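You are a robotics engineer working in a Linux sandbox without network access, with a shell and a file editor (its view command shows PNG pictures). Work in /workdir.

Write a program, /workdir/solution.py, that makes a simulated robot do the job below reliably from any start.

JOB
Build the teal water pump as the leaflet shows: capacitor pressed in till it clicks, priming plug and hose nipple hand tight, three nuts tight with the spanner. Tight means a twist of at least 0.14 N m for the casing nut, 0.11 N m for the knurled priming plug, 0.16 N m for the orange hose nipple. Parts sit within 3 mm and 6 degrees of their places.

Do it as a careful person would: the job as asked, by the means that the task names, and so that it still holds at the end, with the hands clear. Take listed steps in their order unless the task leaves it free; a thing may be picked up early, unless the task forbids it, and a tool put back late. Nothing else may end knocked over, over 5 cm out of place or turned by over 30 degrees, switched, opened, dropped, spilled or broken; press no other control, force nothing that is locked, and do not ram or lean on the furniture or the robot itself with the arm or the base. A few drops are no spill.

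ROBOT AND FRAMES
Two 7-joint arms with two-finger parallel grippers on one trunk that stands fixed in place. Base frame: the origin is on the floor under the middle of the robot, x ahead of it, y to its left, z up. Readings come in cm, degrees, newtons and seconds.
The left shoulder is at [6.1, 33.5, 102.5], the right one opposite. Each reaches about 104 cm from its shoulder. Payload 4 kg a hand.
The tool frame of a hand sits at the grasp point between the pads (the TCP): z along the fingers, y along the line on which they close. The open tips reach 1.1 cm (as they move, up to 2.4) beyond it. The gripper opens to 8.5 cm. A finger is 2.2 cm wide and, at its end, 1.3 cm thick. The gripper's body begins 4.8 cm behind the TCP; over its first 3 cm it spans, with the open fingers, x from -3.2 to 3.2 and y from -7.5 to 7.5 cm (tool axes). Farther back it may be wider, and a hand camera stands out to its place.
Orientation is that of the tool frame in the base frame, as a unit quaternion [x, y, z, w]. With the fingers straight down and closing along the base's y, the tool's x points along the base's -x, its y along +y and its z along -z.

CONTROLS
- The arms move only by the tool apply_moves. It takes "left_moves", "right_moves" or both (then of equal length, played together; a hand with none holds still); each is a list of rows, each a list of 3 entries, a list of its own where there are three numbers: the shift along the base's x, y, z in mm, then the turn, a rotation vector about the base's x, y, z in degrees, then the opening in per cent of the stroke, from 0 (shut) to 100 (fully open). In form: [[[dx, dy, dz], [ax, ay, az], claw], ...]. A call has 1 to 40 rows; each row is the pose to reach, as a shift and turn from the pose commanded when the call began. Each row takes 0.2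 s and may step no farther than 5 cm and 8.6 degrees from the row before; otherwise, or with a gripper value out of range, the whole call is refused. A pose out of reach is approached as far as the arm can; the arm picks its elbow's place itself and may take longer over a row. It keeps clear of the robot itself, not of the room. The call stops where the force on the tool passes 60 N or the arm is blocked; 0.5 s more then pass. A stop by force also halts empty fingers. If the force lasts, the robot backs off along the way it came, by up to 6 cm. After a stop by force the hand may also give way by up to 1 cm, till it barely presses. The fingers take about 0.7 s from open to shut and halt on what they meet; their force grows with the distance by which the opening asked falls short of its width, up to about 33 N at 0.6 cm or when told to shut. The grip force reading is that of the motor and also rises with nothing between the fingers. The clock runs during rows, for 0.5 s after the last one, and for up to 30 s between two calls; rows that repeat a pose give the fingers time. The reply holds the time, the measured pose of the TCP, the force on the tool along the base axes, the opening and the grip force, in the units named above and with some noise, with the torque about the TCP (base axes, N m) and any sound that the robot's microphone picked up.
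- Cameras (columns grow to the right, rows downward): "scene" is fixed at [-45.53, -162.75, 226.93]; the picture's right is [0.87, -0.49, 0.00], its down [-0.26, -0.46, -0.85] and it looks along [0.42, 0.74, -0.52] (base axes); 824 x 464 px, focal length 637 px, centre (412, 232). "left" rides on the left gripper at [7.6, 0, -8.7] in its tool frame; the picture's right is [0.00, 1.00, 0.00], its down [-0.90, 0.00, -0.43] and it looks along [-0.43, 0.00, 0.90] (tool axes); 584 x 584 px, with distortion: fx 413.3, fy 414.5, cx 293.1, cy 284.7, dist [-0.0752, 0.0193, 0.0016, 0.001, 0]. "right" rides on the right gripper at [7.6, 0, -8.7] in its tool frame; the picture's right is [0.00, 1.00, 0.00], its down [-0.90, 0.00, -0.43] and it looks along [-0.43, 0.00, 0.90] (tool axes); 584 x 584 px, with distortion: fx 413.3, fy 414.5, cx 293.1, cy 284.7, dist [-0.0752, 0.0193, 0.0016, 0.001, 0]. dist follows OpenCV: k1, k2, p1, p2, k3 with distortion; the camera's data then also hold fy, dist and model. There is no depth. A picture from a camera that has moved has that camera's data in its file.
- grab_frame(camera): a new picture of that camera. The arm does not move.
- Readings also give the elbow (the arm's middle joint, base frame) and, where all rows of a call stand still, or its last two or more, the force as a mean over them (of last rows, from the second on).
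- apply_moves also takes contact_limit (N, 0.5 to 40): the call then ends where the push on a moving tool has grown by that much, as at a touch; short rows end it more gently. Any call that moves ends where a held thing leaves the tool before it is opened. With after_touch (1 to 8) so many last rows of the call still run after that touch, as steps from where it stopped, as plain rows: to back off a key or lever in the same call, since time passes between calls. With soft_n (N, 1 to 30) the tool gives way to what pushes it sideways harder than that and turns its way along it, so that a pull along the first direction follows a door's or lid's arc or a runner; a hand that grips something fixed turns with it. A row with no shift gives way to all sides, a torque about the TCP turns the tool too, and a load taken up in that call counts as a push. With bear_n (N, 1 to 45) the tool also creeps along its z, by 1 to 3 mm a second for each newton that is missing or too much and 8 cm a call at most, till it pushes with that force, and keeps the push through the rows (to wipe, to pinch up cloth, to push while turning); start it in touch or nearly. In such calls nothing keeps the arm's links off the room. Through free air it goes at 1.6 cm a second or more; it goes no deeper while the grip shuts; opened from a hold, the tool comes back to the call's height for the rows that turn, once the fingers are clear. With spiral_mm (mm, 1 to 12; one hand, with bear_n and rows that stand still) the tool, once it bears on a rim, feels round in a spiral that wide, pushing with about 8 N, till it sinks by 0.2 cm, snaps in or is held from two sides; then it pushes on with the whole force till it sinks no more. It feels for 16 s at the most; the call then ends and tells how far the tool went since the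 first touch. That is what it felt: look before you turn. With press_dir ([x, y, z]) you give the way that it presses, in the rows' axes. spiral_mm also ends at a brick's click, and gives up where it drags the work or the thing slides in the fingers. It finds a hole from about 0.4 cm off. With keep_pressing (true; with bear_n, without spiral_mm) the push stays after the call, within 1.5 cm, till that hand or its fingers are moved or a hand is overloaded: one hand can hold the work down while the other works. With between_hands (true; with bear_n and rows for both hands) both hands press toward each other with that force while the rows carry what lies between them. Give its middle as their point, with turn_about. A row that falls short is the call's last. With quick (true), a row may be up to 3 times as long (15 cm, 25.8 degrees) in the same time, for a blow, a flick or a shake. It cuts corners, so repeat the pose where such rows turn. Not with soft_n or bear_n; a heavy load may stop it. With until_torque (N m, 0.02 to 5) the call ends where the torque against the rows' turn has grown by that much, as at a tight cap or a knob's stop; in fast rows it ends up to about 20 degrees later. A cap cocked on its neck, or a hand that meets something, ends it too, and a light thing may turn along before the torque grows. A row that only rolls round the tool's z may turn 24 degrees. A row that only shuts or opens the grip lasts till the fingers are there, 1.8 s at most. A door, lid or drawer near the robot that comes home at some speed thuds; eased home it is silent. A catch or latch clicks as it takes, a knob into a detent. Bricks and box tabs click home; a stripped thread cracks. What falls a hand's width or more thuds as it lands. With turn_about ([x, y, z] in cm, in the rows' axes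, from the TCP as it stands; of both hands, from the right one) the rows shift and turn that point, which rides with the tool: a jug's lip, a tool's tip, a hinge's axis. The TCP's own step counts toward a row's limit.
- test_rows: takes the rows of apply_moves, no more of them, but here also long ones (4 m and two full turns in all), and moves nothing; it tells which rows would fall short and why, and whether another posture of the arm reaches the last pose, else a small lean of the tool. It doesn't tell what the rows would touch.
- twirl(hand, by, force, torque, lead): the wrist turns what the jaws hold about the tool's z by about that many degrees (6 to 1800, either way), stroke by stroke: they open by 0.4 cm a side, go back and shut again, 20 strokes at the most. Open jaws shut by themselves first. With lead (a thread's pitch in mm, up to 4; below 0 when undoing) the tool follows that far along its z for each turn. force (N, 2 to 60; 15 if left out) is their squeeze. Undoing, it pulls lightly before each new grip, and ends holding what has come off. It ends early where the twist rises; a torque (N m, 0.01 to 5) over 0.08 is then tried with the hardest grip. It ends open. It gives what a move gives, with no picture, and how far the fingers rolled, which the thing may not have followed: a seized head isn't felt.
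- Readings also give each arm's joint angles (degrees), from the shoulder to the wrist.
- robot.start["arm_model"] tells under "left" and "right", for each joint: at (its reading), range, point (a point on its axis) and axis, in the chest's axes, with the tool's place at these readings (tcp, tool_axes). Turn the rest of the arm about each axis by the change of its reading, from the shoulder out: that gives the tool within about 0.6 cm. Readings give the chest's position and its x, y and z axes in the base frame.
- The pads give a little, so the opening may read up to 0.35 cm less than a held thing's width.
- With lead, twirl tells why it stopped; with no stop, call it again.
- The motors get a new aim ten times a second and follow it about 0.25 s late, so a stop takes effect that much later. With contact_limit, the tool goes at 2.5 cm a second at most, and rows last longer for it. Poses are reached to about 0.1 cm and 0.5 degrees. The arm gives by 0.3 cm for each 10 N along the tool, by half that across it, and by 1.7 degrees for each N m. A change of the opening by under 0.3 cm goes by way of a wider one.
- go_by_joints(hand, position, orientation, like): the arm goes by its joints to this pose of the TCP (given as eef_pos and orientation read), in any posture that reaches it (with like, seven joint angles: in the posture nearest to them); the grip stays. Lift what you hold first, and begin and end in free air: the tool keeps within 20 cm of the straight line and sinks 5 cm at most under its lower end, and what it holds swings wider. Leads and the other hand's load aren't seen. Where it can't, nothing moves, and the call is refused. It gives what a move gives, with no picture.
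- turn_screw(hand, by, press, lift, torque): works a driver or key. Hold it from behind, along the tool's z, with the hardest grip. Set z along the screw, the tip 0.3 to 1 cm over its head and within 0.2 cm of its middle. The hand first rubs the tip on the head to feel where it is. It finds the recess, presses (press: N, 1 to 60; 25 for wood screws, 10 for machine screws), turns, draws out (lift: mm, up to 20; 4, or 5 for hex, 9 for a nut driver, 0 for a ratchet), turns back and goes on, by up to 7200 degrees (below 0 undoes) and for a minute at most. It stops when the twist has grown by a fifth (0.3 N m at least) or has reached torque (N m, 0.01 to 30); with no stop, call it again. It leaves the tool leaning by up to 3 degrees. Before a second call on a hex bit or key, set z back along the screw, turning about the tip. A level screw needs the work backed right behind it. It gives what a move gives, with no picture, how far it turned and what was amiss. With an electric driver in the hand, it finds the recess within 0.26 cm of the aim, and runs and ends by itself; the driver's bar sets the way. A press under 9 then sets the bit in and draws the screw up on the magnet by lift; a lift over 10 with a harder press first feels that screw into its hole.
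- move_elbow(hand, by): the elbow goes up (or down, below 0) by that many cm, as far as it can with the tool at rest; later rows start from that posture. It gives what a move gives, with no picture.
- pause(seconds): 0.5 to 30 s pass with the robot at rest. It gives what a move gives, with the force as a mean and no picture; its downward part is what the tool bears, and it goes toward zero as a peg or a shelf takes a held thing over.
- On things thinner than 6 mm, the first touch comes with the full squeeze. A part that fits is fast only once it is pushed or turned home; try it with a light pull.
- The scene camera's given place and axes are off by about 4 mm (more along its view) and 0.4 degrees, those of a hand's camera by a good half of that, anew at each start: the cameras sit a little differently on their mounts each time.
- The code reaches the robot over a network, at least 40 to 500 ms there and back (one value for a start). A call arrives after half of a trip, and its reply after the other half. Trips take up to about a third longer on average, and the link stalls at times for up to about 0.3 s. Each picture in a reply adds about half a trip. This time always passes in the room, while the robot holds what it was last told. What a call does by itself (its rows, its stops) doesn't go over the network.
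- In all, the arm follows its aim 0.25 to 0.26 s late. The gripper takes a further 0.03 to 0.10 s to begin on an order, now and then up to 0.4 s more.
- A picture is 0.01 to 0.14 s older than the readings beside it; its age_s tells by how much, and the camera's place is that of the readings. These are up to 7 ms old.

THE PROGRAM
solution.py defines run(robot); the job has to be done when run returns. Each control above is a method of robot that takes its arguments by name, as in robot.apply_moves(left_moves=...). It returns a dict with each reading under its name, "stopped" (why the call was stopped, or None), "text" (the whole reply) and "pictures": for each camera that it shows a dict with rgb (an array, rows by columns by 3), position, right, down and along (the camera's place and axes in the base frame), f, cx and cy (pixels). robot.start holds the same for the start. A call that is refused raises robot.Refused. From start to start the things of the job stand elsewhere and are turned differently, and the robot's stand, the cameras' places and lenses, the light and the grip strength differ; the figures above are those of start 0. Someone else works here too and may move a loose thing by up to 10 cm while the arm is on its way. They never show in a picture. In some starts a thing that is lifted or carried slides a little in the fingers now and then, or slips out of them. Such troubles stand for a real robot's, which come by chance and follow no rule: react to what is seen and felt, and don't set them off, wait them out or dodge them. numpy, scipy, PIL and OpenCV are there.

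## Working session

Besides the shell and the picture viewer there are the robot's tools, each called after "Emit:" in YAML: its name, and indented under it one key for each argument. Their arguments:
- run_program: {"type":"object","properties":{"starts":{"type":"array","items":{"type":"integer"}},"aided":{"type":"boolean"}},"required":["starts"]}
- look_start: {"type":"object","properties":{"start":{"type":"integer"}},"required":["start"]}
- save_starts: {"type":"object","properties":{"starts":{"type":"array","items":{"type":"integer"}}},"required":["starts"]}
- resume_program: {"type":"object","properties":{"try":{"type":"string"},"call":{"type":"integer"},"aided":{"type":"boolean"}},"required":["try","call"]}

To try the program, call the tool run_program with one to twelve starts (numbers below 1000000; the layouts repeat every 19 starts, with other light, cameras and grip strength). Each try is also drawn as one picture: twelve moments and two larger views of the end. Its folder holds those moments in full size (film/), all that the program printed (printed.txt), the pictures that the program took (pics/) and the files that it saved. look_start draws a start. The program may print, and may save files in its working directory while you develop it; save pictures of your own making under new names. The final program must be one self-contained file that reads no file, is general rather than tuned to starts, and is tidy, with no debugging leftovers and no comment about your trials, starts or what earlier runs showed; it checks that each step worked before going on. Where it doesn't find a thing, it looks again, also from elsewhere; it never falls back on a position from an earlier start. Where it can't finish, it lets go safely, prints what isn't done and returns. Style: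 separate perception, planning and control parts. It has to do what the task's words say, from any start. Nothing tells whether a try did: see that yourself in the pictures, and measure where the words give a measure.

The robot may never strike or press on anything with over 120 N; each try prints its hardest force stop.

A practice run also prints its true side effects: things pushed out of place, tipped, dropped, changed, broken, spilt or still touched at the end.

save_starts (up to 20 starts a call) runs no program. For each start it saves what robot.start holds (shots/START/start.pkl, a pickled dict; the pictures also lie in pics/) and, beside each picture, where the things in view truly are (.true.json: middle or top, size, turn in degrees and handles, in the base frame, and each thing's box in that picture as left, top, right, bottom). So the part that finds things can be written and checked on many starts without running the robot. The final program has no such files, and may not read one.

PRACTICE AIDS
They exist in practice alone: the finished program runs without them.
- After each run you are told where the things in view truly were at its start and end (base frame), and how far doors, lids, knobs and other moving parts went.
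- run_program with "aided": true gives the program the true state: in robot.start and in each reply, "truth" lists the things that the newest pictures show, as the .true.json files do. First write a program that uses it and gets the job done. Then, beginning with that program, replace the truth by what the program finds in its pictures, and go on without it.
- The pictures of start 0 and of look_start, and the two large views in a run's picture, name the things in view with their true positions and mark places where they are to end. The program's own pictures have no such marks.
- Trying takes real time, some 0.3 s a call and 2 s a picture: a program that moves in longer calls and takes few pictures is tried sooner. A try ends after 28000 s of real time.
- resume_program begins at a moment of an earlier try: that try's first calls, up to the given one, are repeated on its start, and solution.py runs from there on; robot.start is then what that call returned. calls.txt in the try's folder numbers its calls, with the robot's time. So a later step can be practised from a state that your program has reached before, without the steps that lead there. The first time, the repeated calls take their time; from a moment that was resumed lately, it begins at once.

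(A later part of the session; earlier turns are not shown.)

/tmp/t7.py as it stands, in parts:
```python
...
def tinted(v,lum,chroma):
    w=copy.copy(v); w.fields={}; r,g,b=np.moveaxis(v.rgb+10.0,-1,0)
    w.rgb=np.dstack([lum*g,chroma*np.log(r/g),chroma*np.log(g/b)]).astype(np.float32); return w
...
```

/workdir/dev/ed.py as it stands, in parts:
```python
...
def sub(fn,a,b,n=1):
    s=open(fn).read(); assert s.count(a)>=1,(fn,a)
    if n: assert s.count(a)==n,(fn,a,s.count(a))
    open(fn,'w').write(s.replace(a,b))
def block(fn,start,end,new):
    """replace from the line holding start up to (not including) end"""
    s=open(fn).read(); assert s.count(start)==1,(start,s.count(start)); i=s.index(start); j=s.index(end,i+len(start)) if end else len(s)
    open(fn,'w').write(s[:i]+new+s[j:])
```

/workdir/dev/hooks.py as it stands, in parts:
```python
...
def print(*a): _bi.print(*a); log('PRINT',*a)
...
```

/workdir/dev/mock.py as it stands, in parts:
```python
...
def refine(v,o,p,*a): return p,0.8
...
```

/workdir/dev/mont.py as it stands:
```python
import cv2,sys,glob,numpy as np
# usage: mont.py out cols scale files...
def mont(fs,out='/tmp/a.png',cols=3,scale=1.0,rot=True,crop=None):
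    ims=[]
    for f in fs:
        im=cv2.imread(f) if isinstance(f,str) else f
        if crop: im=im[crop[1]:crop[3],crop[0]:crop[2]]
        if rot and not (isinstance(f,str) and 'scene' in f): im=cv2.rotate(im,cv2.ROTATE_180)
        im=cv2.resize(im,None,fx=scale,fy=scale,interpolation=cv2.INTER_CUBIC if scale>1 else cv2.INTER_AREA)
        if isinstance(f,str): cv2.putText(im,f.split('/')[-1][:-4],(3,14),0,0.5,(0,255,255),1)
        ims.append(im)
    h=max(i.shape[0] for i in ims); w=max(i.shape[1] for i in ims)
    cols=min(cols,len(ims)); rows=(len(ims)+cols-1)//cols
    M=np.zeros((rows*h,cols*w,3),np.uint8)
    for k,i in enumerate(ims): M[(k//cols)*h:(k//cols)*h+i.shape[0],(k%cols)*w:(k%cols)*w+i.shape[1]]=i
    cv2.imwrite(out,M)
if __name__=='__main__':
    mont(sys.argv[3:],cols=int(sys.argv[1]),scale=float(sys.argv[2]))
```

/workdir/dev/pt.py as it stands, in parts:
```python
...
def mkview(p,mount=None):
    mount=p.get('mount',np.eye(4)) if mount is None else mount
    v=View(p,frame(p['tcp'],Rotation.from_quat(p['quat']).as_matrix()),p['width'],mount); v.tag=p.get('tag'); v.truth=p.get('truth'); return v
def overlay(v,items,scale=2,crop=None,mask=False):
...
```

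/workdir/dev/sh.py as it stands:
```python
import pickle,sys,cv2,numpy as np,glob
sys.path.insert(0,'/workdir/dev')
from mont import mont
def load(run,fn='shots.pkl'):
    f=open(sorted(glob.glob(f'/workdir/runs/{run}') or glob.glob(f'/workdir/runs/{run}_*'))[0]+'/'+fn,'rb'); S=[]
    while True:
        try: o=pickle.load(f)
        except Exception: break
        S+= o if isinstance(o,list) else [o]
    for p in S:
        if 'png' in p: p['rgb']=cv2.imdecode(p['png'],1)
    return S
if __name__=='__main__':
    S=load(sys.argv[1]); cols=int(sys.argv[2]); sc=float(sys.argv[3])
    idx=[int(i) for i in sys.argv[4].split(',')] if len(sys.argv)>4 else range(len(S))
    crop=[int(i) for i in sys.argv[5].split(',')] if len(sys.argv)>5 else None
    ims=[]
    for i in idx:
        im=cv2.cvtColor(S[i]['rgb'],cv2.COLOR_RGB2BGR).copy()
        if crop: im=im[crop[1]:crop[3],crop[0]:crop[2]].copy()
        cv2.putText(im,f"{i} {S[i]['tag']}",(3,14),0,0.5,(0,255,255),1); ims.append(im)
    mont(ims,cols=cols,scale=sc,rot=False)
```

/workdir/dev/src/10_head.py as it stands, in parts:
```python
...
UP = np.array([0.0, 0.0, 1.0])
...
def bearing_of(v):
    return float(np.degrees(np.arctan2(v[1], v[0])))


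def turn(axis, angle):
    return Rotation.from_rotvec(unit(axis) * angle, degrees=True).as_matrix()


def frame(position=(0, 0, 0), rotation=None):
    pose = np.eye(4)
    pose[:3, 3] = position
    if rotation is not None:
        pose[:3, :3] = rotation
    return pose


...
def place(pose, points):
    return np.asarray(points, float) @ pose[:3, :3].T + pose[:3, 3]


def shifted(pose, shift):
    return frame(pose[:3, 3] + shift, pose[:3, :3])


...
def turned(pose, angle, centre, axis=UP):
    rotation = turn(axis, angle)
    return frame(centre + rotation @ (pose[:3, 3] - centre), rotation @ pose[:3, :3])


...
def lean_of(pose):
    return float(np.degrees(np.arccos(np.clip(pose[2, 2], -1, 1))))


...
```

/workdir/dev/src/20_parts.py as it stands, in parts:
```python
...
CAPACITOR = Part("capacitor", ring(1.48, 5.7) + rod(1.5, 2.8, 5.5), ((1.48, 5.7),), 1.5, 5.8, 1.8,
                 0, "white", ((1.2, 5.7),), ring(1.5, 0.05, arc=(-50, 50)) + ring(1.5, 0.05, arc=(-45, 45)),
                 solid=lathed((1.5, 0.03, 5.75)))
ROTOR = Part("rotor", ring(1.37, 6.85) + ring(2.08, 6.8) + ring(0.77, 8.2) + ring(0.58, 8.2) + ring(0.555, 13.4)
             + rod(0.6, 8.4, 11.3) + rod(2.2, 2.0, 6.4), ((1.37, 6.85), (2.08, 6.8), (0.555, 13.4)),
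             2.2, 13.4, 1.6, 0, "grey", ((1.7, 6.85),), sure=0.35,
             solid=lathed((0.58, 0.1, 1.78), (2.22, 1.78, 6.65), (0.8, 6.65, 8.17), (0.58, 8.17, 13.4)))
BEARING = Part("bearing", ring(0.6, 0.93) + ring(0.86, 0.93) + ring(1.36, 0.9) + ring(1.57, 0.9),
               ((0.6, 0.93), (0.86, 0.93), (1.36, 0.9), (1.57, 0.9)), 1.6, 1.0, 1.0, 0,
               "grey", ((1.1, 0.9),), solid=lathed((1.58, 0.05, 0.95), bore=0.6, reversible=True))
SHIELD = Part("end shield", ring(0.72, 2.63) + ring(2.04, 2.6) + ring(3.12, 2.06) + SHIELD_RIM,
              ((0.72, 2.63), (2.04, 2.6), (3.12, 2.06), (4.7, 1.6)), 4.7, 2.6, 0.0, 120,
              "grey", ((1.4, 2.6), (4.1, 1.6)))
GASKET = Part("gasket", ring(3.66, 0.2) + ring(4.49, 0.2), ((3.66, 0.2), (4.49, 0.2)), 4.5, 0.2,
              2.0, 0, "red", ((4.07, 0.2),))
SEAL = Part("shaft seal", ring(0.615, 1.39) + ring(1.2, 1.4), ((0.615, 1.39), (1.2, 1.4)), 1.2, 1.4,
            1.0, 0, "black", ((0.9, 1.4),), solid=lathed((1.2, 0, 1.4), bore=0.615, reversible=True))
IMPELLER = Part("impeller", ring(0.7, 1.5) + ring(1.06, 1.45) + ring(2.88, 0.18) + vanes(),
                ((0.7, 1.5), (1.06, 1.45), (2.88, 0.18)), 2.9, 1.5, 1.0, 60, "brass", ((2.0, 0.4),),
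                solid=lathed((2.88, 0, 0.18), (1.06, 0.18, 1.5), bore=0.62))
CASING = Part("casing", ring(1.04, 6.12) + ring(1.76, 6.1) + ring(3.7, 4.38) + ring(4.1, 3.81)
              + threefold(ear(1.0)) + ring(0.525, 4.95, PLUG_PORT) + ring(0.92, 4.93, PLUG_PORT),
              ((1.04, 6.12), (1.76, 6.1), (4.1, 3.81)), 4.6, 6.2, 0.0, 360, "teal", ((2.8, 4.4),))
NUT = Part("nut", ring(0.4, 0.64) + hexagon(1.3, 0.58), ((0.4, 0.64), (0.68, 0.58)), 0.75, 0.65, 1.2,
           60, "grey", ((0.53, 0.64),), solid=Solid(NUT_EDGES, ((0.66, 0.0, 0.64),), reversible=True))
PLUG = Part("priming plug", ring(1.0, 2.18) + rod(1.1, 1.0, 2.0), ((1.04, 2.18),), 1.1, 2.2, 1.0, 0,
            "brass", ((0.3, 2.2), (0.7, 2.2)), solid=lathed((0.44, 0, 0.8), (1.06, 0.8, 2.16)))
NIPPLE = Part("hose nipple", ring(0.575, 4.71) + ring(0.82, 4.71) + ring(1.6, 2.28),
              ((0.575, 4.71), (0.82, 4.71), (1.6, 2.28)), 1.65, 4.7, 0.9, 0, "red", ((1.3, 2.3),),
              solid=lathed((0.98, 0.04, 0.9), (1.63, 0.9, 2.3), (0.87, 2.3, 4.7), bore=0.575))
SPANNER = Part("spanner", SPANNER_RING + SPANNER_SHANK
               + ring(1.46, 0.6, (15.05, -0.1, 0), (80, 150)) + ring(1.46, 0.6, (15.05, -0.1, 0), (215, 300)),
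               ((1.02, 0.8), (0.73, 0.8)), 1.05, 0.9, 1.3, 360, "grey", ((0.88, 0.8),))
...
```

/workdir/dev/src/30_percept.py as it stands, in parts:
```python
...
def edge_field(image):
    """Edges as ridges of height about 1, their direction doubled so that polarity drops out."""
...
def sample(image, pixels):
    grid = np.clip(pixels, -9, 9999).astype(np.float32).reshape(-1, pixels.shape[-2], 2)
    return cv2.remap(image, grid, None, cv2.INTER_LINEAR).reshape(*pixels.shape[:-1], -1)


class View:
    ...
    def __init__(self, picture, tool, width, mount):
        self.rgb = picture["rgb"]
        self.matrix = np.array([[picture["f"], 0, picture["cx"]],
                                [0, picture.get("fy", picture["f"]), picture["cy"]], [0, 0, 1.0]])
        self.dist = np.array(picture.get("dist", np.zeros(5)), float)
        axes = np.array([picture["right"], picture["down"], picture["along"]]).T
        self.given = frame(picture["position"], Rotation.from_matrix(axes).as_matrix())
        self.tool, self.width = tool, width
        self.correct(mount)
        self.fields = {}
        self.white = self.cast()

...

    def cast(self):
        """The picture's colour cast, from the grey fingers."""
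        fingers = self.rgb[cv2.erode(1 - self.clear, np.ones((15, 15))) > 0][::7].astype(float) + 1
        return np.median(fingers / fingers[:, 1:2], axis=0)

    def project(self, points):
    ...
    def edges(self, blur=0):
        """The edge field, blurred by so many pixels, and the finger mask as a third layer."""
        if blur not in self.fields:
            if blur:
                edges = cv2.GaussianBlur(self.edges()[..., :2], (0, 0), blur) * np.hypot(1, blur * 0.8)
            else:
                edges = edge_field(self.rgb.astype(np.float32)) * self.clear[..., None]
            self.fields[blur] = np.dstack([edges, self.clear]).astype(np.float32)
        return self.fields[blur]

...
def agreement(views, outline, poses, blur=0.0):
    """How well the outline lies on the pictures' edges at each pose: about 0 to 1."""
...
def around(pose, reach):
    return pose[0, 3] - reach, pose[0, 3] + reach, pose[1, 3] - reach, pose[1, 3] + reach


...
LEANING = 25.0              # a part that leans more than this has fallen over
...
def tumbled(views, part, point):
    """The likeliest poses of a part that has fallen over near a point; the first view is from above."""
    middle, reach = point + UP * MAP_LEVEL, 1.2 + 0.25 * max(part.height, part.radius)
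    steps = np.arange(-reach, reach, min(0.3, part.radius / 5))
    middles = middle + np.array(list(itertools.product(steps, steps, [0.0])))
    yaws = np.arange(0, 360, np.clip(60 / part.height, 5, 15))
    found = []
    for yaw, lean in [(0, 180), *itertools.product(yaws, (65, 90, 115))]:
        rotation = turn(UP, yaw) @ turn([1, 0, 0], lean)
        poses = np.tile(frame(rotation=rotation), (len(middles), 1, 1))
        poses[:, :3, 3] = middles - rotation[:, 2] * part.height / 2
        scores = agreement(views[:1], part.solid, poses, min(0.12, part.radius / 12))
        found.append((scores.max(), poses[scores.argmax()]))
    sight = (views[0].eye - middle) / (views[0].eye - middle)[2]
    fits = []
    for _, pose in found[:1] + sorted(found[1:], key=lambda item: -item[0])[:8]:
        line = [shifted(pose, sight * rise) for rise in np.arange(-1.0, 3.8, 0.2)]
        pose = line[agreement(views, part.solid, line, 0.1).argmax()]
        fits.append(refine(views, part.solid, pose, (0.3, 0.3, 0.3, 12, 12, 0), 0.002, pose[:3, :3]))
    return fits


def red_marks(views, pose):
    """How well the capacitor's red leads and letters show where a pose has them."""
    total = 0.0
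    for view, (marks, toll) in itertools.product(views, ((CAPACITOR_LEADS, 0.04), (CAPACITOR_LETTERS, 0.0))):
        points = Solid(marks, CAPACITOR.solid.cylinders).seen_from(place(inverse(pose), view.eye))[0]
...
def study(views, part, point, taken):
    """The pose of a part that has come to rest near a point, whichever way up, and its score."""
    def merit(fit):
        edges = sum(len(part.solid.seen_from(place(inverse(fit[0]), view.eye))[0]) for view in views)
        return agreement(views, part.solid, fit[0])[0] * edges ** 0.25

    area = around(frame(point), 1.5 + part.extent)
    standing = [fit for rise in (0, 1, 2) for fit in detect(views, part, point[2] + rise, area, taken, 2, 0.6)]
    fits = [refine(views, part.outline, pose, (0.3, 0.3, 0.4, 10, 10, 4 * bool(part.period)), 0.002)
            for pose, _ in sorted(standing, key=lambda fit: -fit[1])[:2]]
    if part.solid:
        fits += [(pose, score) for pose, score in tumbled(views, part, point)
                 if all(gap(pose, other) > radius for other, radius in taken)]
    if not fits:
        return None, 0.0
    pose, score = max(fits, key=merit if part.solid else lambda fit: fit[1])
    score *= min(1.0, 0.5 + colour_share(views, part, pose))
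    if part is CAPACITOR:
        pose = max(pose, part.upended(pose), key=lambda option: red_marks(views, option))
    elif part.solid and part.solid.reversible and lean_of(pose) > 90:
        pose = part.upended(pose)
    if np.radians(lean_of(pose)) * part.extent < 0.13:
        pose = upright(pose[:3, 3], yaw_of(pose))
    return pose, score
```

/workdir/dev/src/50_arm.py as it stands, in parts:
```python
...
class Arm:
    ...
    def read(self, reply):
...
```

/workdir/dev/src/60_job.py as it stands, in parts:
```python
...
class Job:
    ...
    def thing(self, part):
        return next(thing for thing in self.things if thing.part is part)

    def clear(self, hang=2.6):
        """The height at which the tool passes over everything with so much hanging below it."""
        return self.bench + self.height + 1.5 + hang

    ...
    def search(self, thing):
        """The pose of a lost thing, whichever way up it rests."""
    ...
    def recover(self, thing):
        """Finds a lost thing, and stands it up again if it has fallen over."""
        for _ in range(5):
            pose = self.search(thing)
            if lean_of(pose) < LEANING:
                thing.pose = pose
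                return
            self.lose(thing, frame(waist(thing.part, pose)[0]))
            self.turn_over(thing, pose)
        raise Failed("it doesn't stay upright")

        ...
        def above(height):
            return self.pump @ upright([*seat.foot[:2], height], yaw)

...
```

```bash
cd /workdir; ls runs | tail -25; ls runs/028_start0; tail -60 runs/028_start0/solution.py 2>/dev/null | cut -c1-220
```

```text
025_start6
025_start8
025_start9
026_start0
027_start0
027_start1
027_start11
027_start13
027_start14
027_start3
027_start4
027_start6
027_start7
027_start8
028_start0
028_start12
028_start13
028_start15
028_start16
028_start17
028_start2
028_start3
028_start5
028_start7
028_start9
calls.txt
film
film.png
log.txt
pics
printed.txt
shots.pkl
solution.py
            i=labels.index(label); hide=[job.__dict__.pop(n) for n in ('steps','attempt')]
            checkpoint(job,i); job.steps,job.attempt=hide
            log(f"STEP {i} {label} call {DEV['n']} t{DEV['last']['t']} real {_time.time()-DEV['t0']:.0f} cpu {_time.process_time():.0f}")
            if DEV['stop'] is not None and i>=DEV['stop']: raise _Stop()
        return attempt(label,*a,**k)
    job.attempt=wrapped
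    return job
_run=run
def run(robot):
    global Job
    spy = Spy(robot); DEV['last'] = robot.start; Job=_make
    try: (DEV.get('body') or _run)(spy)
    except _Stop: pass
    except Exception: say(_tb.format_exc())
    finally: import resource; say('rss',resource.getrusage(0).ru_maxrss>>10,'real', round(_time.time()-DEV['t0']), 'calls', DEV['n'], 't', DEV['last']['t'], 'cpu', round(_time.process_time()))
def body(robot):
    job=_make(robot); arm=job.arm; job.attempt('survey', job.survey)
    rng=np.random.default_rng(int(arm.pose[0,3]*1000+job.pump[1,3]*1000))
    def truth_of(name,near):
        tr=robot.r.grab_frame(camera='scene').get('truth'); tr=tr['things'] if isinstance(tr,dict) else tr
        return tr
    NM={HOUSING:'housing',ROTOR:'rotor',BEARING:'bearing',SHIELD:'shield',GASKET:'gasket',SEAL:'seal',IMPELLER:'impeller',CASING:'casing',CAPACITOR:'capacitor',NUT:'nut',PLUG:'plug',NIPPLE:'nipple',SPANNER:'spanner'}
    seats=[CAPACITOR_SEAT,BEARING_SEAT,SHIELD_SEAT,GASKET_SEAT,SEAL_SEAT,IMPELLER_SEAT,*NUT_SEATS.values(),PLUG_SEAT,NIPPLE_SEAT,CASING_SEAT,None,ROTOR_SEAT]
    for seat in seats:
        part,grip=(seat.part,seat.grip) if seat else (SPANNER,SPANNER_GRIP)
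        thing=job.thing(part)
        try:
            job.fetch(thing,grip)
        except Exception as e:
            log('NOFETCH',part.name,e); job.things.remove(thing); job.carried=None; arm.load=0; job.withdraw(); continue
        try:
            arm.load=0; top=arm.kinematics.within_reach(raised(arm.aim,job.clear(job.hang())-arm.aim[2,3])); u=rng.random(); w=arm.width+0.3
            if u<0.7:
                n=6; k=rng.integers(0,n); pts=[(between(arm.aim,top,(i+1)/n),w if i>=k else 0) for i in range(n)]; how=f'rise {k}'
            else:
                arm.move(top); end=shifted(top,np.r_[(job.pump-top)[:2,3]*0.8-[4,0],0]); end=arm.kinematics.within_reach(end)
                n=7; k=rng.integers(0,n); pts=[(between(arm.aim,end,(i+1)/n),w if i>=k else 0) for i in range(n)]; how=f'transit {k}'
            arm.follow(pts+[(pts[-1][0],w)]*3); job.carried=None; arm.wait(3); arm.grip(STROKE)
            home=thing.pose; job.things.remove(thing)
            arm.travel(arm.kinematics.within_reach(view_pose(np.r_[(home[:2,3]+arm.pose[:2,3])/2,job.bench],42)),job.clear())
            arm.wait(); r=robot.grab_frame(camera='left'); tr=r['truth']; tr=tr['things'] if isinstance(tr,dict) else tr
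            c=[t for t in tr if t['name'].split()[-1]==NM[part]]
            if part is NUT:
                known=[t.pose[:2,3] for t in job.things if t.part is NUT and t.pose is not None]+DEV.setdefault('nuts',[])
                c=[t for t in c if all(np.linalg.norm(np.array(t['centre'][:2])-q)>0.4 for q in known)]
                if c: DEV['nuts'].append(np.array(c[0]['centre'][:2]))
            if not c: log('DROP',NM[part],how,'UNSEEN'); continue
            t=c[0]; log('DROP',NM[part],how,'home',np.round(home[:3,3],1),'now',t['centre'],'yaw',t.get('yaw'),'tilt',t.get('tilt'),'z',t['foot_top_z'],'pic',DEV['k'])
            for yaw,tilt in ((0,25.5),(50,0),(-30,50)):
                arm.travel(arm.kinematics.within_reach(view_pose(np.array(t['centre']),22,yaw,tilt)),job.clear()) if tilt==25.5 and False else None
                p=view_pose(np.array(t['centre']),22,yaw,tilt)
                while p[2,3]<job.clear()-2: p=shifted(p,-p[:3,:3]@CAMERA_LOOK)
                try:
                    arm.travel(arm.kinematics.within_reach(p),job.clear()); arm.look()
                except Exception as e: log('view failed',e)
        except Exception as e:
            log('ERR',_tb.format_exc()); job.carried=None; arm.load=0
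            if thing in job.things: job.things.remove(thing)
    log('LEVEL pic',DEV['k']); job.sweep(LEVEL_VIEWS)
DEV['body']=body
```

```bash
cd /workdir; cat > dev/cases.py <<'E'
exec(open('/workdir/dev/pt.py').read())
import re
PN=dict(capacitor=CAPACITOR,rotor=ROTOR,plug=PLUG,nipple=NIPPLE,nut=NUT,impeller=IMPELLER,bearing=BEARING,seal=SEAL,shield=SHIELD,gasket=GASKET,spanner=SPANNER,casing=CASING)
def cases(names,starts=(0,2,3,5,7,9,12,13,15,16,17)):
    for k in starts:
        S=load(f'028_start{k}'); m=S[-1]['mount']
        for l in open(f'/workdir/runs/028_start{k}/log.txt'):
            g=re.search(r'DROP (\w+) .* now (\[.*?\]) yaw (\S+) tilt (\d+) .* pic (\d+)',l)
            if g and g[1] in names:
                i=int(g[5]); c=np.array(eval(g[2]))
                V=[mkview(p,m) for p in S[i:i+3] if p['width']>8 and p['tcp'][2]>87]
                V=[v for v in V if sample(v.clear,v.project(c[None]))[0,0]>.5]
                if V: yield k,i,PN[g[1]],c,int(g[4]),V,S
E
cat > /tmp/t5.py <<'E'
exec(open('/workdir/dev/cases.py').read())
rng=np.random.default_rng(0); out=[]
for k,i,P,c,tilt,V,S in cases(sys.argv[1].split(',')):
    if tilt<int(sys.argv[2]): continue
    t0=time.time(); seed=np.r_[c[:2]+rng.normal(0,0.4,2),74]
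    pose,s=study(V,P,seed,[])
    if pose is None: print(k,i,P.name,'none'); continue
    e=place(pose,UP*P.height/2)-c
    print(k,i,P.name[:5],len(V),'t',tilt,f"| l{lean_of(pose):.0f} b{bearing_of(pose[:3,2]):.0f} e{np.round(e,1)} s{s:.2f} z{c[2]-74:.1f} {time.time()-t0:.0f}s",flush=True)
    out.append((k,i,P.name,pose))
pickle.dump(out,open('/tmp/st_'+sys.argv[1]+'.pkl','wb'))
E
(timeout 560 python3 /tmp/t5.py capacitor,nipple,plug 3 > /tmp/o1 2>&1 &) ; timeout 560 python3 /tmp/t5.py rotor,impeller,nut,spanner,gasket,shield,casing,seal,bearing 3 > /tmp/o2 2>&1; cat /tmp/o1 /tmp/o2
```

```text
0 11 capac 3 t 180 | l180 b106 e[-0.   0.  -0.1] s0.80 z2.9 5s
0 61 hose  3 t 93 | l94 b94 e[ 0.  -0.   0.1] s0.50 z1.6 7s
2 11 capac 3 t 90 | l90 b-67 e[ 0. -0. -0.] s0.65 z1.5 5s
2 65 hose  3 t 85 | l85 b-21 e[-0. -0. -0.] s0.49 z1.8 7s
7 11 capac 3 t 113 | l114 b-61 e[-0.  -0.   0.1] s0.73 z2.4 5s
9 11 capac 3 t 113 | l113 b-93 e[0.  0.  0.1] s0.71 z2.4 6s
12 11 capac 3 t 90 | l91 b-78 e[-0.  0. -0.] s0.66 z1.5 5s
12 69 hose  3 t 66 | l67 b-166 e[0. 0. 0.] s0.49 z2.8 7s
13 63 primi 3 t 90 | l92 b159 e[ 0.1  0.5 -1. ] s0.18 z1.1 4s
16 11 capac 3 t 90 | l90 b51 e[-0.  -0.2 -0. ] s0.68 z1.5 5s
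0 27 gaske 2 t 4 | l4 b-170 e[ 0. -0. -0.] s0.83 z1.4 2s
0 49 nut 3 t 90 | l88 b-113 e[-0.  0. -0.] s0.33 z0.6 4s
0 73 spann 2 t 5 | l8 b-64 e[0.5 7.6 0.8] s0.74 z1.0 3s
2 47 nut 3 t 16 | l12 b39 e[ 0.1 -0.   0. ] s0.72 z1.7 4s
2 77 spann 2 t 7 | l5 b73 e[ 1.2  7.4 -0.8] s0.73 z1.4 3s
2 82 rotor 3 t 90 | l95 b-152 e[-0.3  0.3 -0.1] s0.26 z2.2 24s
3 17 beari 2 t 180 | l0 b0 e[ 0. -0. -0.] s0.79 z0.5 3s
3 37 nut 3 t 16 | l14 b-106 e[ 0.  0. -0.] s0.53 z1.7 4s
3 73 rotor 3 t 9 | l9 b-138 e[-0.  -0.1  0.1] s0.54 z8.4 22s
5 43 nut 3 t 16 | l0 b0 e[-0.  -0.1  0. ] s0.72 z1.7 4s
5 74 spann 2 t 7 | l6 b5 e[ 4.9  5.7 -0.7] s0.59 z1.4 2s
5 79 rotor 3 t 90 | l90 b40 e[-0.1  0.  -0. ] s0.43 z2.2 21s
7 47 nut 3 t 16 | l12 b45 e[ 0.  -0.1  0.1] s0.79 z1.7 4s
7 77 spann 2 t 6 | l5 b-165 e[-6.9  3.1 -0.5] s0.61 z0.6 2s
7 82 rotor 3 t 90 | l89 b-106 e[-0.  -0.   0.1] s0.43 z2.2 21s
9 77 spann 2 t 7 | l6 b50 e[ 3.7  6.6 -0.8] s0.66 z1.4 2s
9 82 rotor 3 t 90 | l90 b149 e[ 0.  -0.1  0.1] s0.40 z2.2 22s
12 39 impel 3 t 180 | l179 b18 e[ 0. -0.  0.] s0.69 z0.7 6s
12 57 nut 3 t 180 | l0 b0 e[-0.  -0.1  0. ] s0.76 z0.3 3s
12 86 rotor 3 t 100 | l99 b-175 e[ 0.1  0.  -0.1] s0.44 z2.1 18s
13 17 beari 3 t 180 | l0 b0 e[ 0.  -0.1  0.1] s0.34 z0.5 4s
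13 28 gaske 2 t 15 | l14 b-114 e[-0.  -0.1 -0.1] s0.82 z1.2 1s
13 51 nut 3 t 16 | l0 b0 e[-0.  -0.1  0. ] s0.72 z1.7 3s
13 81 rotor 3 t 90 | l89 b-149 e[ 0.  0. -0.] s0.31 z2.2 17s
15 31 impel 2 t 14 | l13 b0 e[-0.1  0.  -0.1] s0.55 z1.4 3s
15 42 nut 3 t 17 | l17 b52 e[ 0. -0. -0.] s0.45 z1.7 3s
15 48 nut 3 t 90 | l89 b155 e[0.  0.  0.1] s0.39 z1.8 3s
15 67 spann 3 t 174 | l7 b-103 e[2.2 7.3 0.9] s0.71 z1.2 2s
15 73 rotor 1 t 90 | l89 b138 e[-0.2 -0.3  0.9] s0.30 z2.1 14s
16 31 impel 3 t 180 | l179 b180 e[ 0.  -0.1  0. ] s0.64 z0.7 5s
16 37 nut 3 t 16 | l12 b-90 e[ 0.1 -0.1 -0. ] s0.71 z1.7 3s
16 73 spann 2 t 7 | l1 b86 e[ 3.3  6.7 -0.8] s0.63 z1.4 2s
16 78 rotor 3 t 90 | l93 b-161 e[-0.3  0.4 -0.2] s0.23 z2.2 24s
17 36 impel 2 t 170 | l170 b175 e[-0.1  0.   0.1] s0.74 z0.9 4s
17 72 spann 3 t 5 | l6 b-112 e[1.8 7.3 0.8] s0.55 z0.9 4s
17 78 rotor 3 t 90 | l90 b-139 e[-0.  -0.   0.1] s0.37 z2.2 23s
```

```bash
cd /workdir; cat > /tmp/t6.py <<'E'
exec(open('/workdir/dev/cases.py').read())
R={(k,i):p for k,i,n,p in pickle.load(open('/tmp/st_rotor,impeller,nut,spanner,gasket,shield,casing,seal,bearing.pkl','rb'))}
ims=[]
for k,i,P,c,tilt,V,S in cases(['rotor'],(2,5,13,16)):
    if tilt<45: continue
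    for v in V[:2]: ims.append(overlay(v,[(P.solid,R[k,i])],2,480))
cv2.imwrite('/tmp/a.png',np.vstack([np.hstack(ims[0::2]),np.hstack(ims[1::2])]))
E
python3 /tmp/t6.py
```

```text
(no output)
```

View /tmp/a.png

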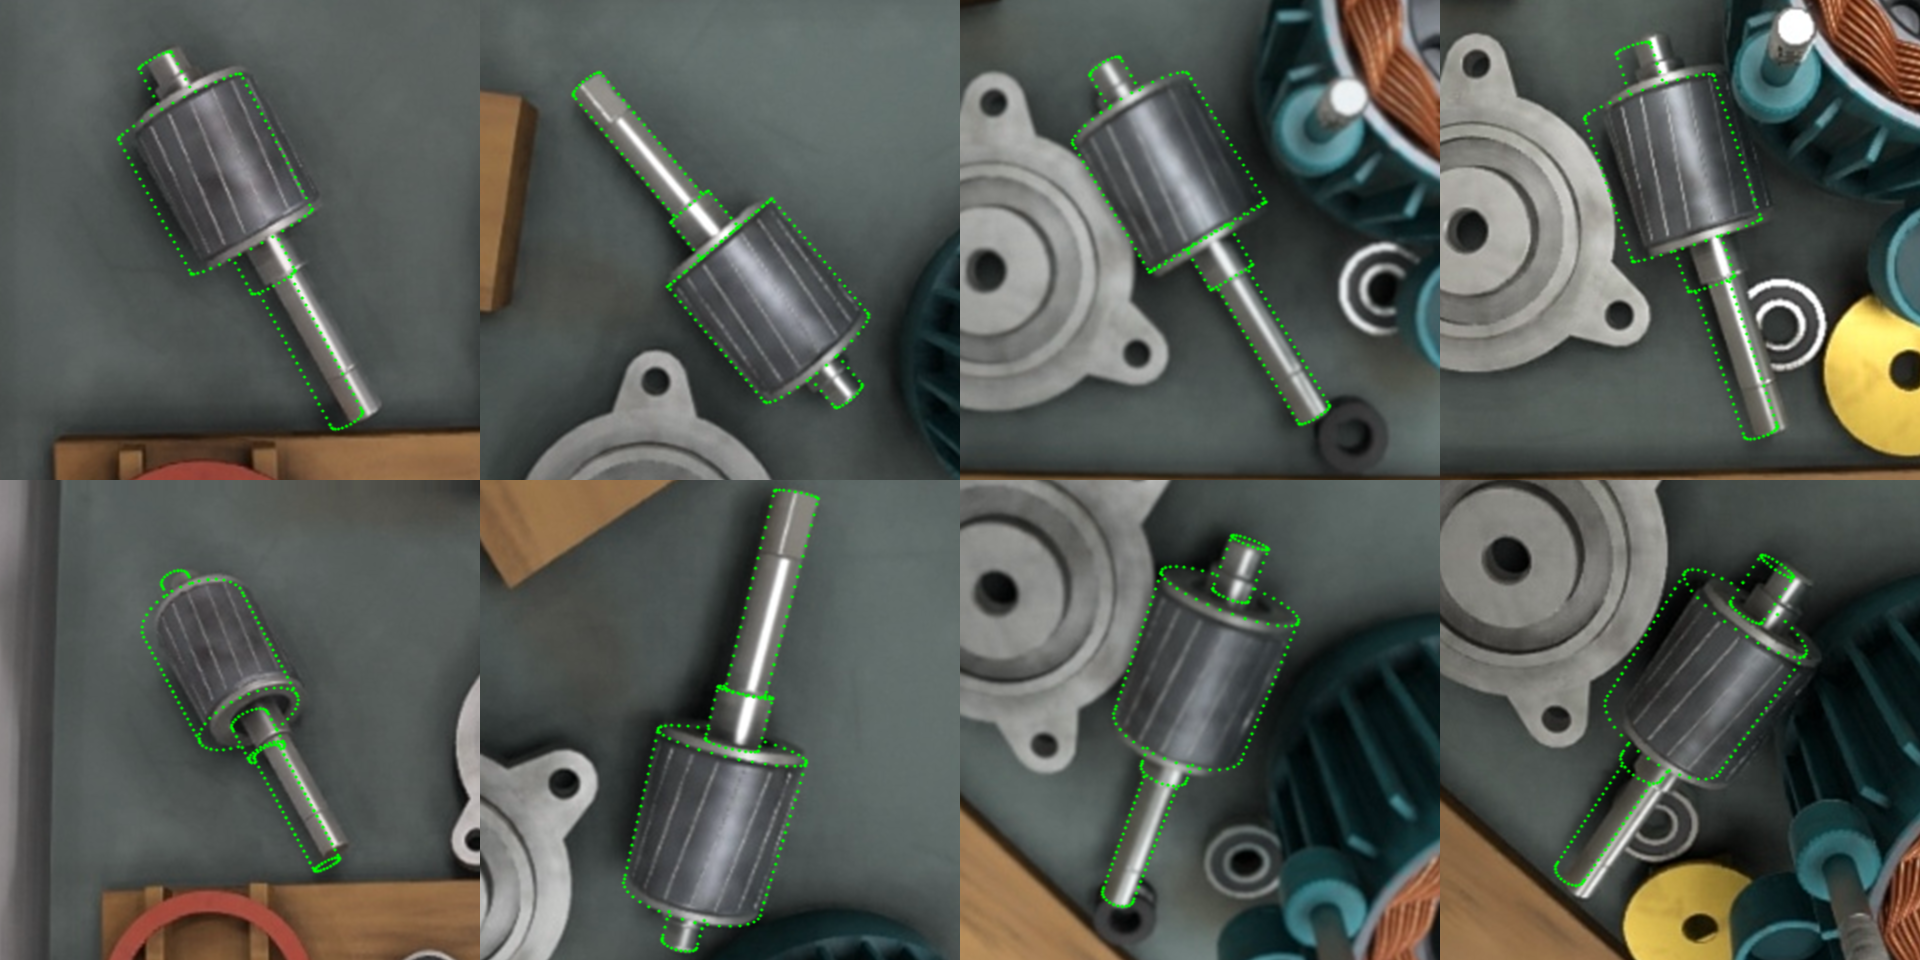

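```bash
cd /workdir; cat dev/ed.py; python3 - <<'E'
exec(open('dev/ed.py').read())
sub(V,"""        fits.append(refine(views, part.solid, pose, (0.3, 0.3, 0.3, 12, 12, 0), 0.002, pose[:3, :3]))
    return fits
""","""        fits.append(refine(views, part.solid, pose, (0.3, 0.3, 0.3, 12, 12, 0), 0.002, pose[:3, :3]))
    steps = np.arange(-0.6, 0.61, 0.12)
    for pose, _ in sorted(fits, key=lambda fit: -fit[1])[:2]:
        beside = [pose @ frame(shift) for shift in itertools.product(steps, steps, steps[3:-3:2])]
        pose = beside[agreement(views, part.solid, beside, 0.04).argmax()]
        fits.append(refine(views, part.solid, pose, (0.1, 0.1, 0.1, 4, 4, 0), 0.002, pose[:3, :3]))
    return fits
""")
sub(V,"""    def cast(self):""","""    def tinted(self):
        \"\"\"The same view with edges that go by colour rather than by brightness.\"\"\"
        view = copy.copy(self)
        r, g, b = cv2.split(cv2.GaussianBlur(self.rgb.astype(np.float32), (0, 0), 0.6) + 12)
        view.layers, view.fields = np.dstack([0.3 * g, 150 * np.log(r / g), 150 * np.log(g / b)]), {}
        return view

    def cast(self):""")
sub(V,"""        self.rgb = picture["rgb"]
""","""        self.rgb = self.layers = picture["rgb"]
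""")
sub(V,"edge_field(self.rgb.astype(np.float32)) * self.clear[..., None]","edge_field(self.layers.astype(np.float32)) * self.clear[..., None]")
sub(V,"""    area = around(frame(point), 1.5 + part.extent)
    standing""","""    if part is PLUG:
        views = [view.tinted() for view in views]
    area = around(frame(point), 1.5 + part.extent)
    standing""")
sub(J,"if lean_of(pose) < LEANING:\n                thing.pose","if lean_of(pose) < LEANING or thing.part.solid is None:\n                thing.pose")
E
(timeout 560 python3 /tmp/t5.py plug 0 > /tmp/o1 2>&1 &) ; timeout 560 python3 /tmp/t5.py rotor 3 > /tmp/o2 2>&1; cat /tmp/o1 /tmp/o2
```

```text
H='dev/src/10_head.py'; M='dev/src/20_parts.py'; V='dev/src/30_percept.py'; P='dev/src/40_plan.py'; A='dev/src/50_arm.py'; J='dev/src/60_job.py'
def sub(fn,a,b,n=1):
    s=open(fn).read(); assert s.count(a)>=1,(fn,a)
    if n: assert s.count(a)==n,(fn,a,s.count(a))
    open(fn,'w').write(s.replace(a,b))
def block(fn,start,end,new):
    """replace from the line holding start up to (not including) end"""
    s=open(fn).read(); assert s.count(start)==1,(start,s.count(start)); i=s.index(start); j=s.index(end,i+len(start)) if end else len(s)
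    open(fn,'w').write(s[:i]+new+s[j:])
0 55 primi 3 t 0 | l0 b0 e[0.1 0.1 0. ] s0.66 z2.9 4s
2 59 primi 3 t 0 | l0 b0 e[ 0.  -0.1  0. ] s0.68 z2.1 4s
3 55 primi 3 t 0 | l0 b0 e[ 0.1 -0.1  0. ] s0.66 z2.1 4s
5 61 primi 3 t 0 | l0 b0 e[-0.  -0.1  0. ] s0.72 z2.1 4s
7 59 primi 3 t 0 | l0 b0 e[ 0.1 -0.1  0. ] s0.68 z2.1 3s
9 59 primi 3 t 0 | l0 b0 e[-0.1 -0.1  0. ] s0.67 z2.1 3s
12 63 primi 3 t 0 | l0 b0 e[-0.2 -0.1  0. ] s0.64 z2.1 4s
13 63 primi 3 t 90 | l93 b78 e[ 0.1 -0.1 -0.2] s0.26 z1.1 4s
15 54 primi 3 t 0 | l0 b0 e[0.1 0.  0. ] s0.68 z2.1 4s
16 55 primi 3 t 0 | l0 b0 e[ 0.1 -0.2  0.1] s0.66 z2.1 4s
17 59 primi 3 t 0 | l0 b0 e[-0. -0.  0.] s0.70 z2.1 4s
2 82 rotor 3 t 90 | l95 b-152 e[-0.3  0.3 -0.1] s0.27 z2.2 22s
3 73 rotor 3 t 9 | l9 b-138 e[-0.  -0.1  0.1] s0.54 z8.4 21s
5 79 rotor 3 t 90 | l97 b40 e[-0.4  0.3 -0.5] s0.28 z2.2 23s
7 82 rotor 3 t 90 | l89 b-106 e[-0.  -0.   0.1] s0.43 z2.2 22s
9 82 rotor 3 t 90 | l90 b149 e[ 0.  -0.1  0.1] s0.40 z2.2 20s
12 86 rotor 3 t 100 | l99 b-175 e[ 0.1  0.  -0. ] s0.45 z2.1 19s
13 81 rotor 3 t 90 | l104 b-150 e[ 0.1  0.5 -0.6] s0.24 z2.2 23s
15 73 rotor 1 t 90 | l89 b138 e[ 0.  -0.   0.2] s0.37 z2.1 18s
16 78 rotor 3 t 90 | l90 b-163 e[ 0.  -0.1 -0.1] s0.34 z2.2 27s
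17 78 rotor 3 t 90 | l90 b-139 e[-0.  -0.   0.1] s0.37 z2.2 22s
```

```bash
cd /workdir; python3 - <<'E'
exec(open('dev/ed.py').read())
block(V,"def tumbled(","def red_marks",'''def tumbled(views, part, point):
    """The likeliest poses of a part that has fallen over near a point; the first view is from above."""
    middle, reach = point + UP * max(part.solid.cylinders)[0], 1.2 + 0.25 * max(part.height, part.radius)
    steps = np.arange(-reach, reach, min(0.3, part.radius / 5))
    middles = middle + np.array(list(itertools.product(steps, steps, [0.0])))
    angle = np.clip(60 / part.height, 4, 15)
    found = []
    for yaw, lean in [(0, 180), *itertools.product(np.arange(0, 360, angle), (65, 90, 115))]:
        rotation = turn(UP, yaw) @ turn([1, 0, 0], lean)
        poses = np.tile(frame(rotation=rotation), (len(middles), 1, 1))
        poses[:, :3, 3] = middles - rotation[:, 2] * part.height / 2
        scores = agreement(views[:1], part.solid, poses, min(0.12, part.radius / 12))
        found.append((scores.max(), poses[scores.argmax()]))
    sight = (views[0].eye - middle) / (views[0].eye - middle)[2]
    nudges = np.arange(-0.6, 0.61, 0.12)
    fits = []
    for _, pose in found[:1] + sorted(found[1:], key=lambda item: -item[0])[:10]:
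        centre = place(pose, UP * part.height / 2)
        for _ in range(2):
            options = [shifted(turned(pose, dip, centre, pose[:3, 0]), sight * rise)
                       for dip in np.arange(-12, 13, 3) for rise in np.arange(-2.6, 3.2, 0.2)]
            pose = options[agreement(views, part.solid, options, 0.07).argmax()]
            options = [pose @ frame(shift) for shift in itertools.product(nudges, nudges, nudges[3:-3:2])]
            pose = options[agreement(views, part.solid, options, 0.05).argmax()]
            centre = place(pose, UP * part.height / 2)
        fits.append(refine(views, part.solid, pose, (0.15, 0.15, 0.15, 0.7 * angle, 0.7 * angle, 0), 0.002, pose[:3, :3]))
    return fits


''')
E
cat > /tmp/t5.py <<'E'
exec(open('/workdir/dev/cases.py').read())
cv2.setNumThreads(1)
rng=np.random.default_rng(int(sys.argv[3]) if len(sys.argv)>3 else 0); out=[]
for k,i,P,c,tilt,V,S in cases(sys.argv[1].split(',')):
    if tilt<int(sys.argv[2]): continue
    t0=time.time(); seed=np.r_[c[:2]+rng.normal(0,0.4,2),74]
    pose,s=study(V,P,seed,[])
    if pose is None: print(k,i,P.name,'none'); continue
    e=place(pose,UP*P.height/2)-c
    print(k,i,P.name[:5],len(V),'t',tilt,f"| l{lean_of(pose):.0f} b{bearing_of(pose[:3,2]):.0f} e{np.round(e,1)} s{s:.2f} z{c[2]-74:.1f} {time.time()-t0:.0f}s",flush=True)
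    out.append((k,i,P.name,pose))
pickle.dump(out,open('/tmp/st_'+sys.argv[1]+'.pkl','wb'))
E
export OMP_NUM_THREADS=1 OPENBLAS_NUM_THREADS=1
(timeout 560 python3 /tmp/t5.py plug,nut,nipple,capacitor,impeller 10 > /tmp/o1 2>&1 &) ; timeout 560 python3 /tmp/t5.py rotor 3 > /tmp/o2 2>&1; cat /tmp/o1 /tmp/o2
```

```text
0 11 capac 3 t 180 | l179 b58 e[0.  0.1 0. ] s0.87 z2.9 7s
0 49 nut 3 t 90 | l88 b-113 e[-0.  0. -0.] s0.33 z0.6 6s
0 61 hose  3 t 93 | l93 b94 e[0.  0.  0.2] s0.48 z1.6 10s
2 11 capac 3 t 90 | l90 b-67 e[ 0. -0. -0.] s0.64 z1.5 6s
2 47 nut 3 t 16 | l12 b39 e[ 0.1 -0.   0. ] s0.72 z1.7 5s
2 65 hose  3 t 85 | l85 b-21 e[-0. -0. -0.] s0.49 z1.8 8s
3 37 nut 3 t 16 | l15 b-103 e[ 0.  0. -0.] s0.52 z1.7 6s
5 43 nut 3 t 16 | l0 b0 e[-0.  -0.1  0. ] s0.72 z1.7 6s
7 11 capac 3 t 113 | l114 b-61 e[-0.  -0.   0.1] s0.73 z2.4 6s
7 47 nut 3 t 16 | l12 b46 e[ 0.  -0.1  0.1] s0.79 z1.7 6s
9 11 capac 3 t 113 | l113 b-93 e[ 0.  -0.   0.1] s0.71 z2.4 7s
12 11 capac 3 t 90 | l91 b-78 e[-0.  0. -0.] s0.66 z1.5 6s
12 39 impel 3 t 180 | l179 b13 e[ 0. -0.  0.] s0.69 z0.7 7s
12 57 nut 3 t 180 | l0 b0 e[-0.  -0.1  0. ] s0.76 z0.3 5s
12 69 hose  3 t 66 | l67 b-166 e[0.  0.  0.1] s0.49 z2.8 9s
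13 51 nut 3 t 16 | l0 b0 e[-0.  -0.1  0. ] s0.72 z1.7 5s
13 63 primi 3 t 90 | l41 b76 e[-0.1 -0.2 -0.3] s0.28 z1.1 6s
15 31 impel 2 t 14 | l13 b-1 e[-0.   0.   0.1] s0.57 z1.4 6s
15 42 nut 3 t 17 | l13 b52 e[ 0.  -0.  -0.1] s0.44 z1.7 6s
15 48 nut 3 t 90 | l89 b155 e[0.  0.  0.1] s0.39 z1.8 5s
16 11 capac 3 t 90 | l90 b51 e[-0.  -0.2 -0. ] s0.68 z1.5 5s
16 31 impel 3 t 180 | l179 b176 e[ 0.  -0.1  0. ] s0.64 z0.7 8s
16 37 nut 3 t 16 | l12 b-90 e[ 0.1 -0.1 -0. ] s0.71 z1.7 6s
17 36 impel 2 t 170 | l171 b177 e[-0.1  0.   0.1] s0.74 z0.9 6s
2 82 rotor 3 t 90 | l90 b-151 e[ 0.  -0.  -0.1] s0.36 z2.2 27s
3 73 rotor 3 t 9 | l9 b-138 e[-0.  -0.1  0.1] s0.54 z8.4 28s
5 79 rotor 3 t 90 | l90 b40 e[-0.1  0.  -0. ] s0.43 z2.2 28s
7 82 rotor 3 t 90 | l89 b-106 e[-0.  -0.   0.1] s0.43 z2.2 24s
9 82 rotor 3 t 90 | l90 b149 e[ 0.  -0.1  0. ] s0.40 z2.2 24s
12 86 rotor 3 t 100 | l99 b-175 e[ 0.1  0.  -0. ] s0.45 z2.1 23s
13 81 rotor 3 t 90 | l89 b-149 e[ 0.  0. -0.] s0.31 z2.2 25s
15 73 rotor 1 t 90 | l94 b135 e[-0.1 -0.1  0.5] s0.36 z2.1 18s
16 78 rotor 3 t 90 | l90 b-163 e[ 0.  -0.1 -0.1] s0.34 z2.2 31s
17 78 rotor 3 t 90 | l90 b-139 e[-0.  -0.   0.1] s0.37 z2.2 25s
```

```bash
cd /workdir; cat > /tmp/t6.py <<'E'
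exec(open('/workdir/dev/cases.py').read())
R={(k,i):p for k,i,n,p in pickle.load(open('/tmp/st_plug,nut,nipple,capacitor,impeller.pkl','rb'))}
ims=[];im2=[]
for k,i,P,c,tilt,V,S in cases(['plug'],(13,)):
    VT=[v.tinted() for v in V]
    F=tumbled(VT,P,np.r_[c[:2],74])
    for p,s in F: print(fmt(p),round(s,2),round(float(agreement(V,P.solid,p)[0]),2),np.round(place(p,UP*1.1)-c,1),bearing_of(p[:3,2]))
    best=max(F,key=lambda f:f[1] if abs(lean_of(f[0])-90)<25 else 0)[0]
    for v in V: ims.append(overlay(v,[(P.solid,R[k,i])],5,420)); im2.append(overlay(v,[(P.solid,best)],5,420))
cv2.imwrite('/tmp/a.png',np.vstack([np.hstack(ims),np.hstack(im2)]))
E
python3 /tmp/t6.py
```

```text
(70.49,26.36,74.33) yaw -0.1 lean 173.2 0.22 0.14 [ 0.   0.3 -1.9] 20.47798411268322
(70.41,24.96,75.02) yaw 166.6 lean 92.5 0.26 0.14 [ 0.1 -0.1 -0.1] 76.62377912926051
(71.67,25.99,74.86) yaw -93.8 lean 92.4 0.18 0.12 [-0.  -0.  -0.3] 176.19077521927224
(71.74,26.27,73.28) yaw -107.4 lean 90.8 0.18 0.17 [ 0.1  0.5 -1.8] 162.61713572362234
(72.08,26.36,74.15) yaw -85.5 lean 71.3 0.26 0.17 [ 0.4  0.2 -0.6] -174.9992955374585
(69.54,26.48,75.33) yaw 73.1 lean 85.1 0.16 0.09 [-0.   0.1  0.3] -16.94276488511266
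(70.18,26.79,74.14) yaw 33.7 lean 25.4 0.21 0.14 [-0.1  0.4  0. ] -43.92313311164599
(71.05,27.89,74.88) yaw -13.7 lean 86.7 0.22 0.12 [ 0.2  0.7 -0.2] -103.7090203322838
(69.52,26.55,74.41) yaw 63.8 lean 43.1 0.18 0.19 [-0.4  0.2  0.1] -22.161488822462378
(69.37,26.29,75.23) yaw 82.8 lean 62.8 0.17 0.09 [-0.3  0.   0.6] -9.138537179475856
(72.06,26.35,74.13) yaw -83.7 lean 69.9 0.27 0.16 [ 0.4  0.2 -0.6] -174.92465772047706
```

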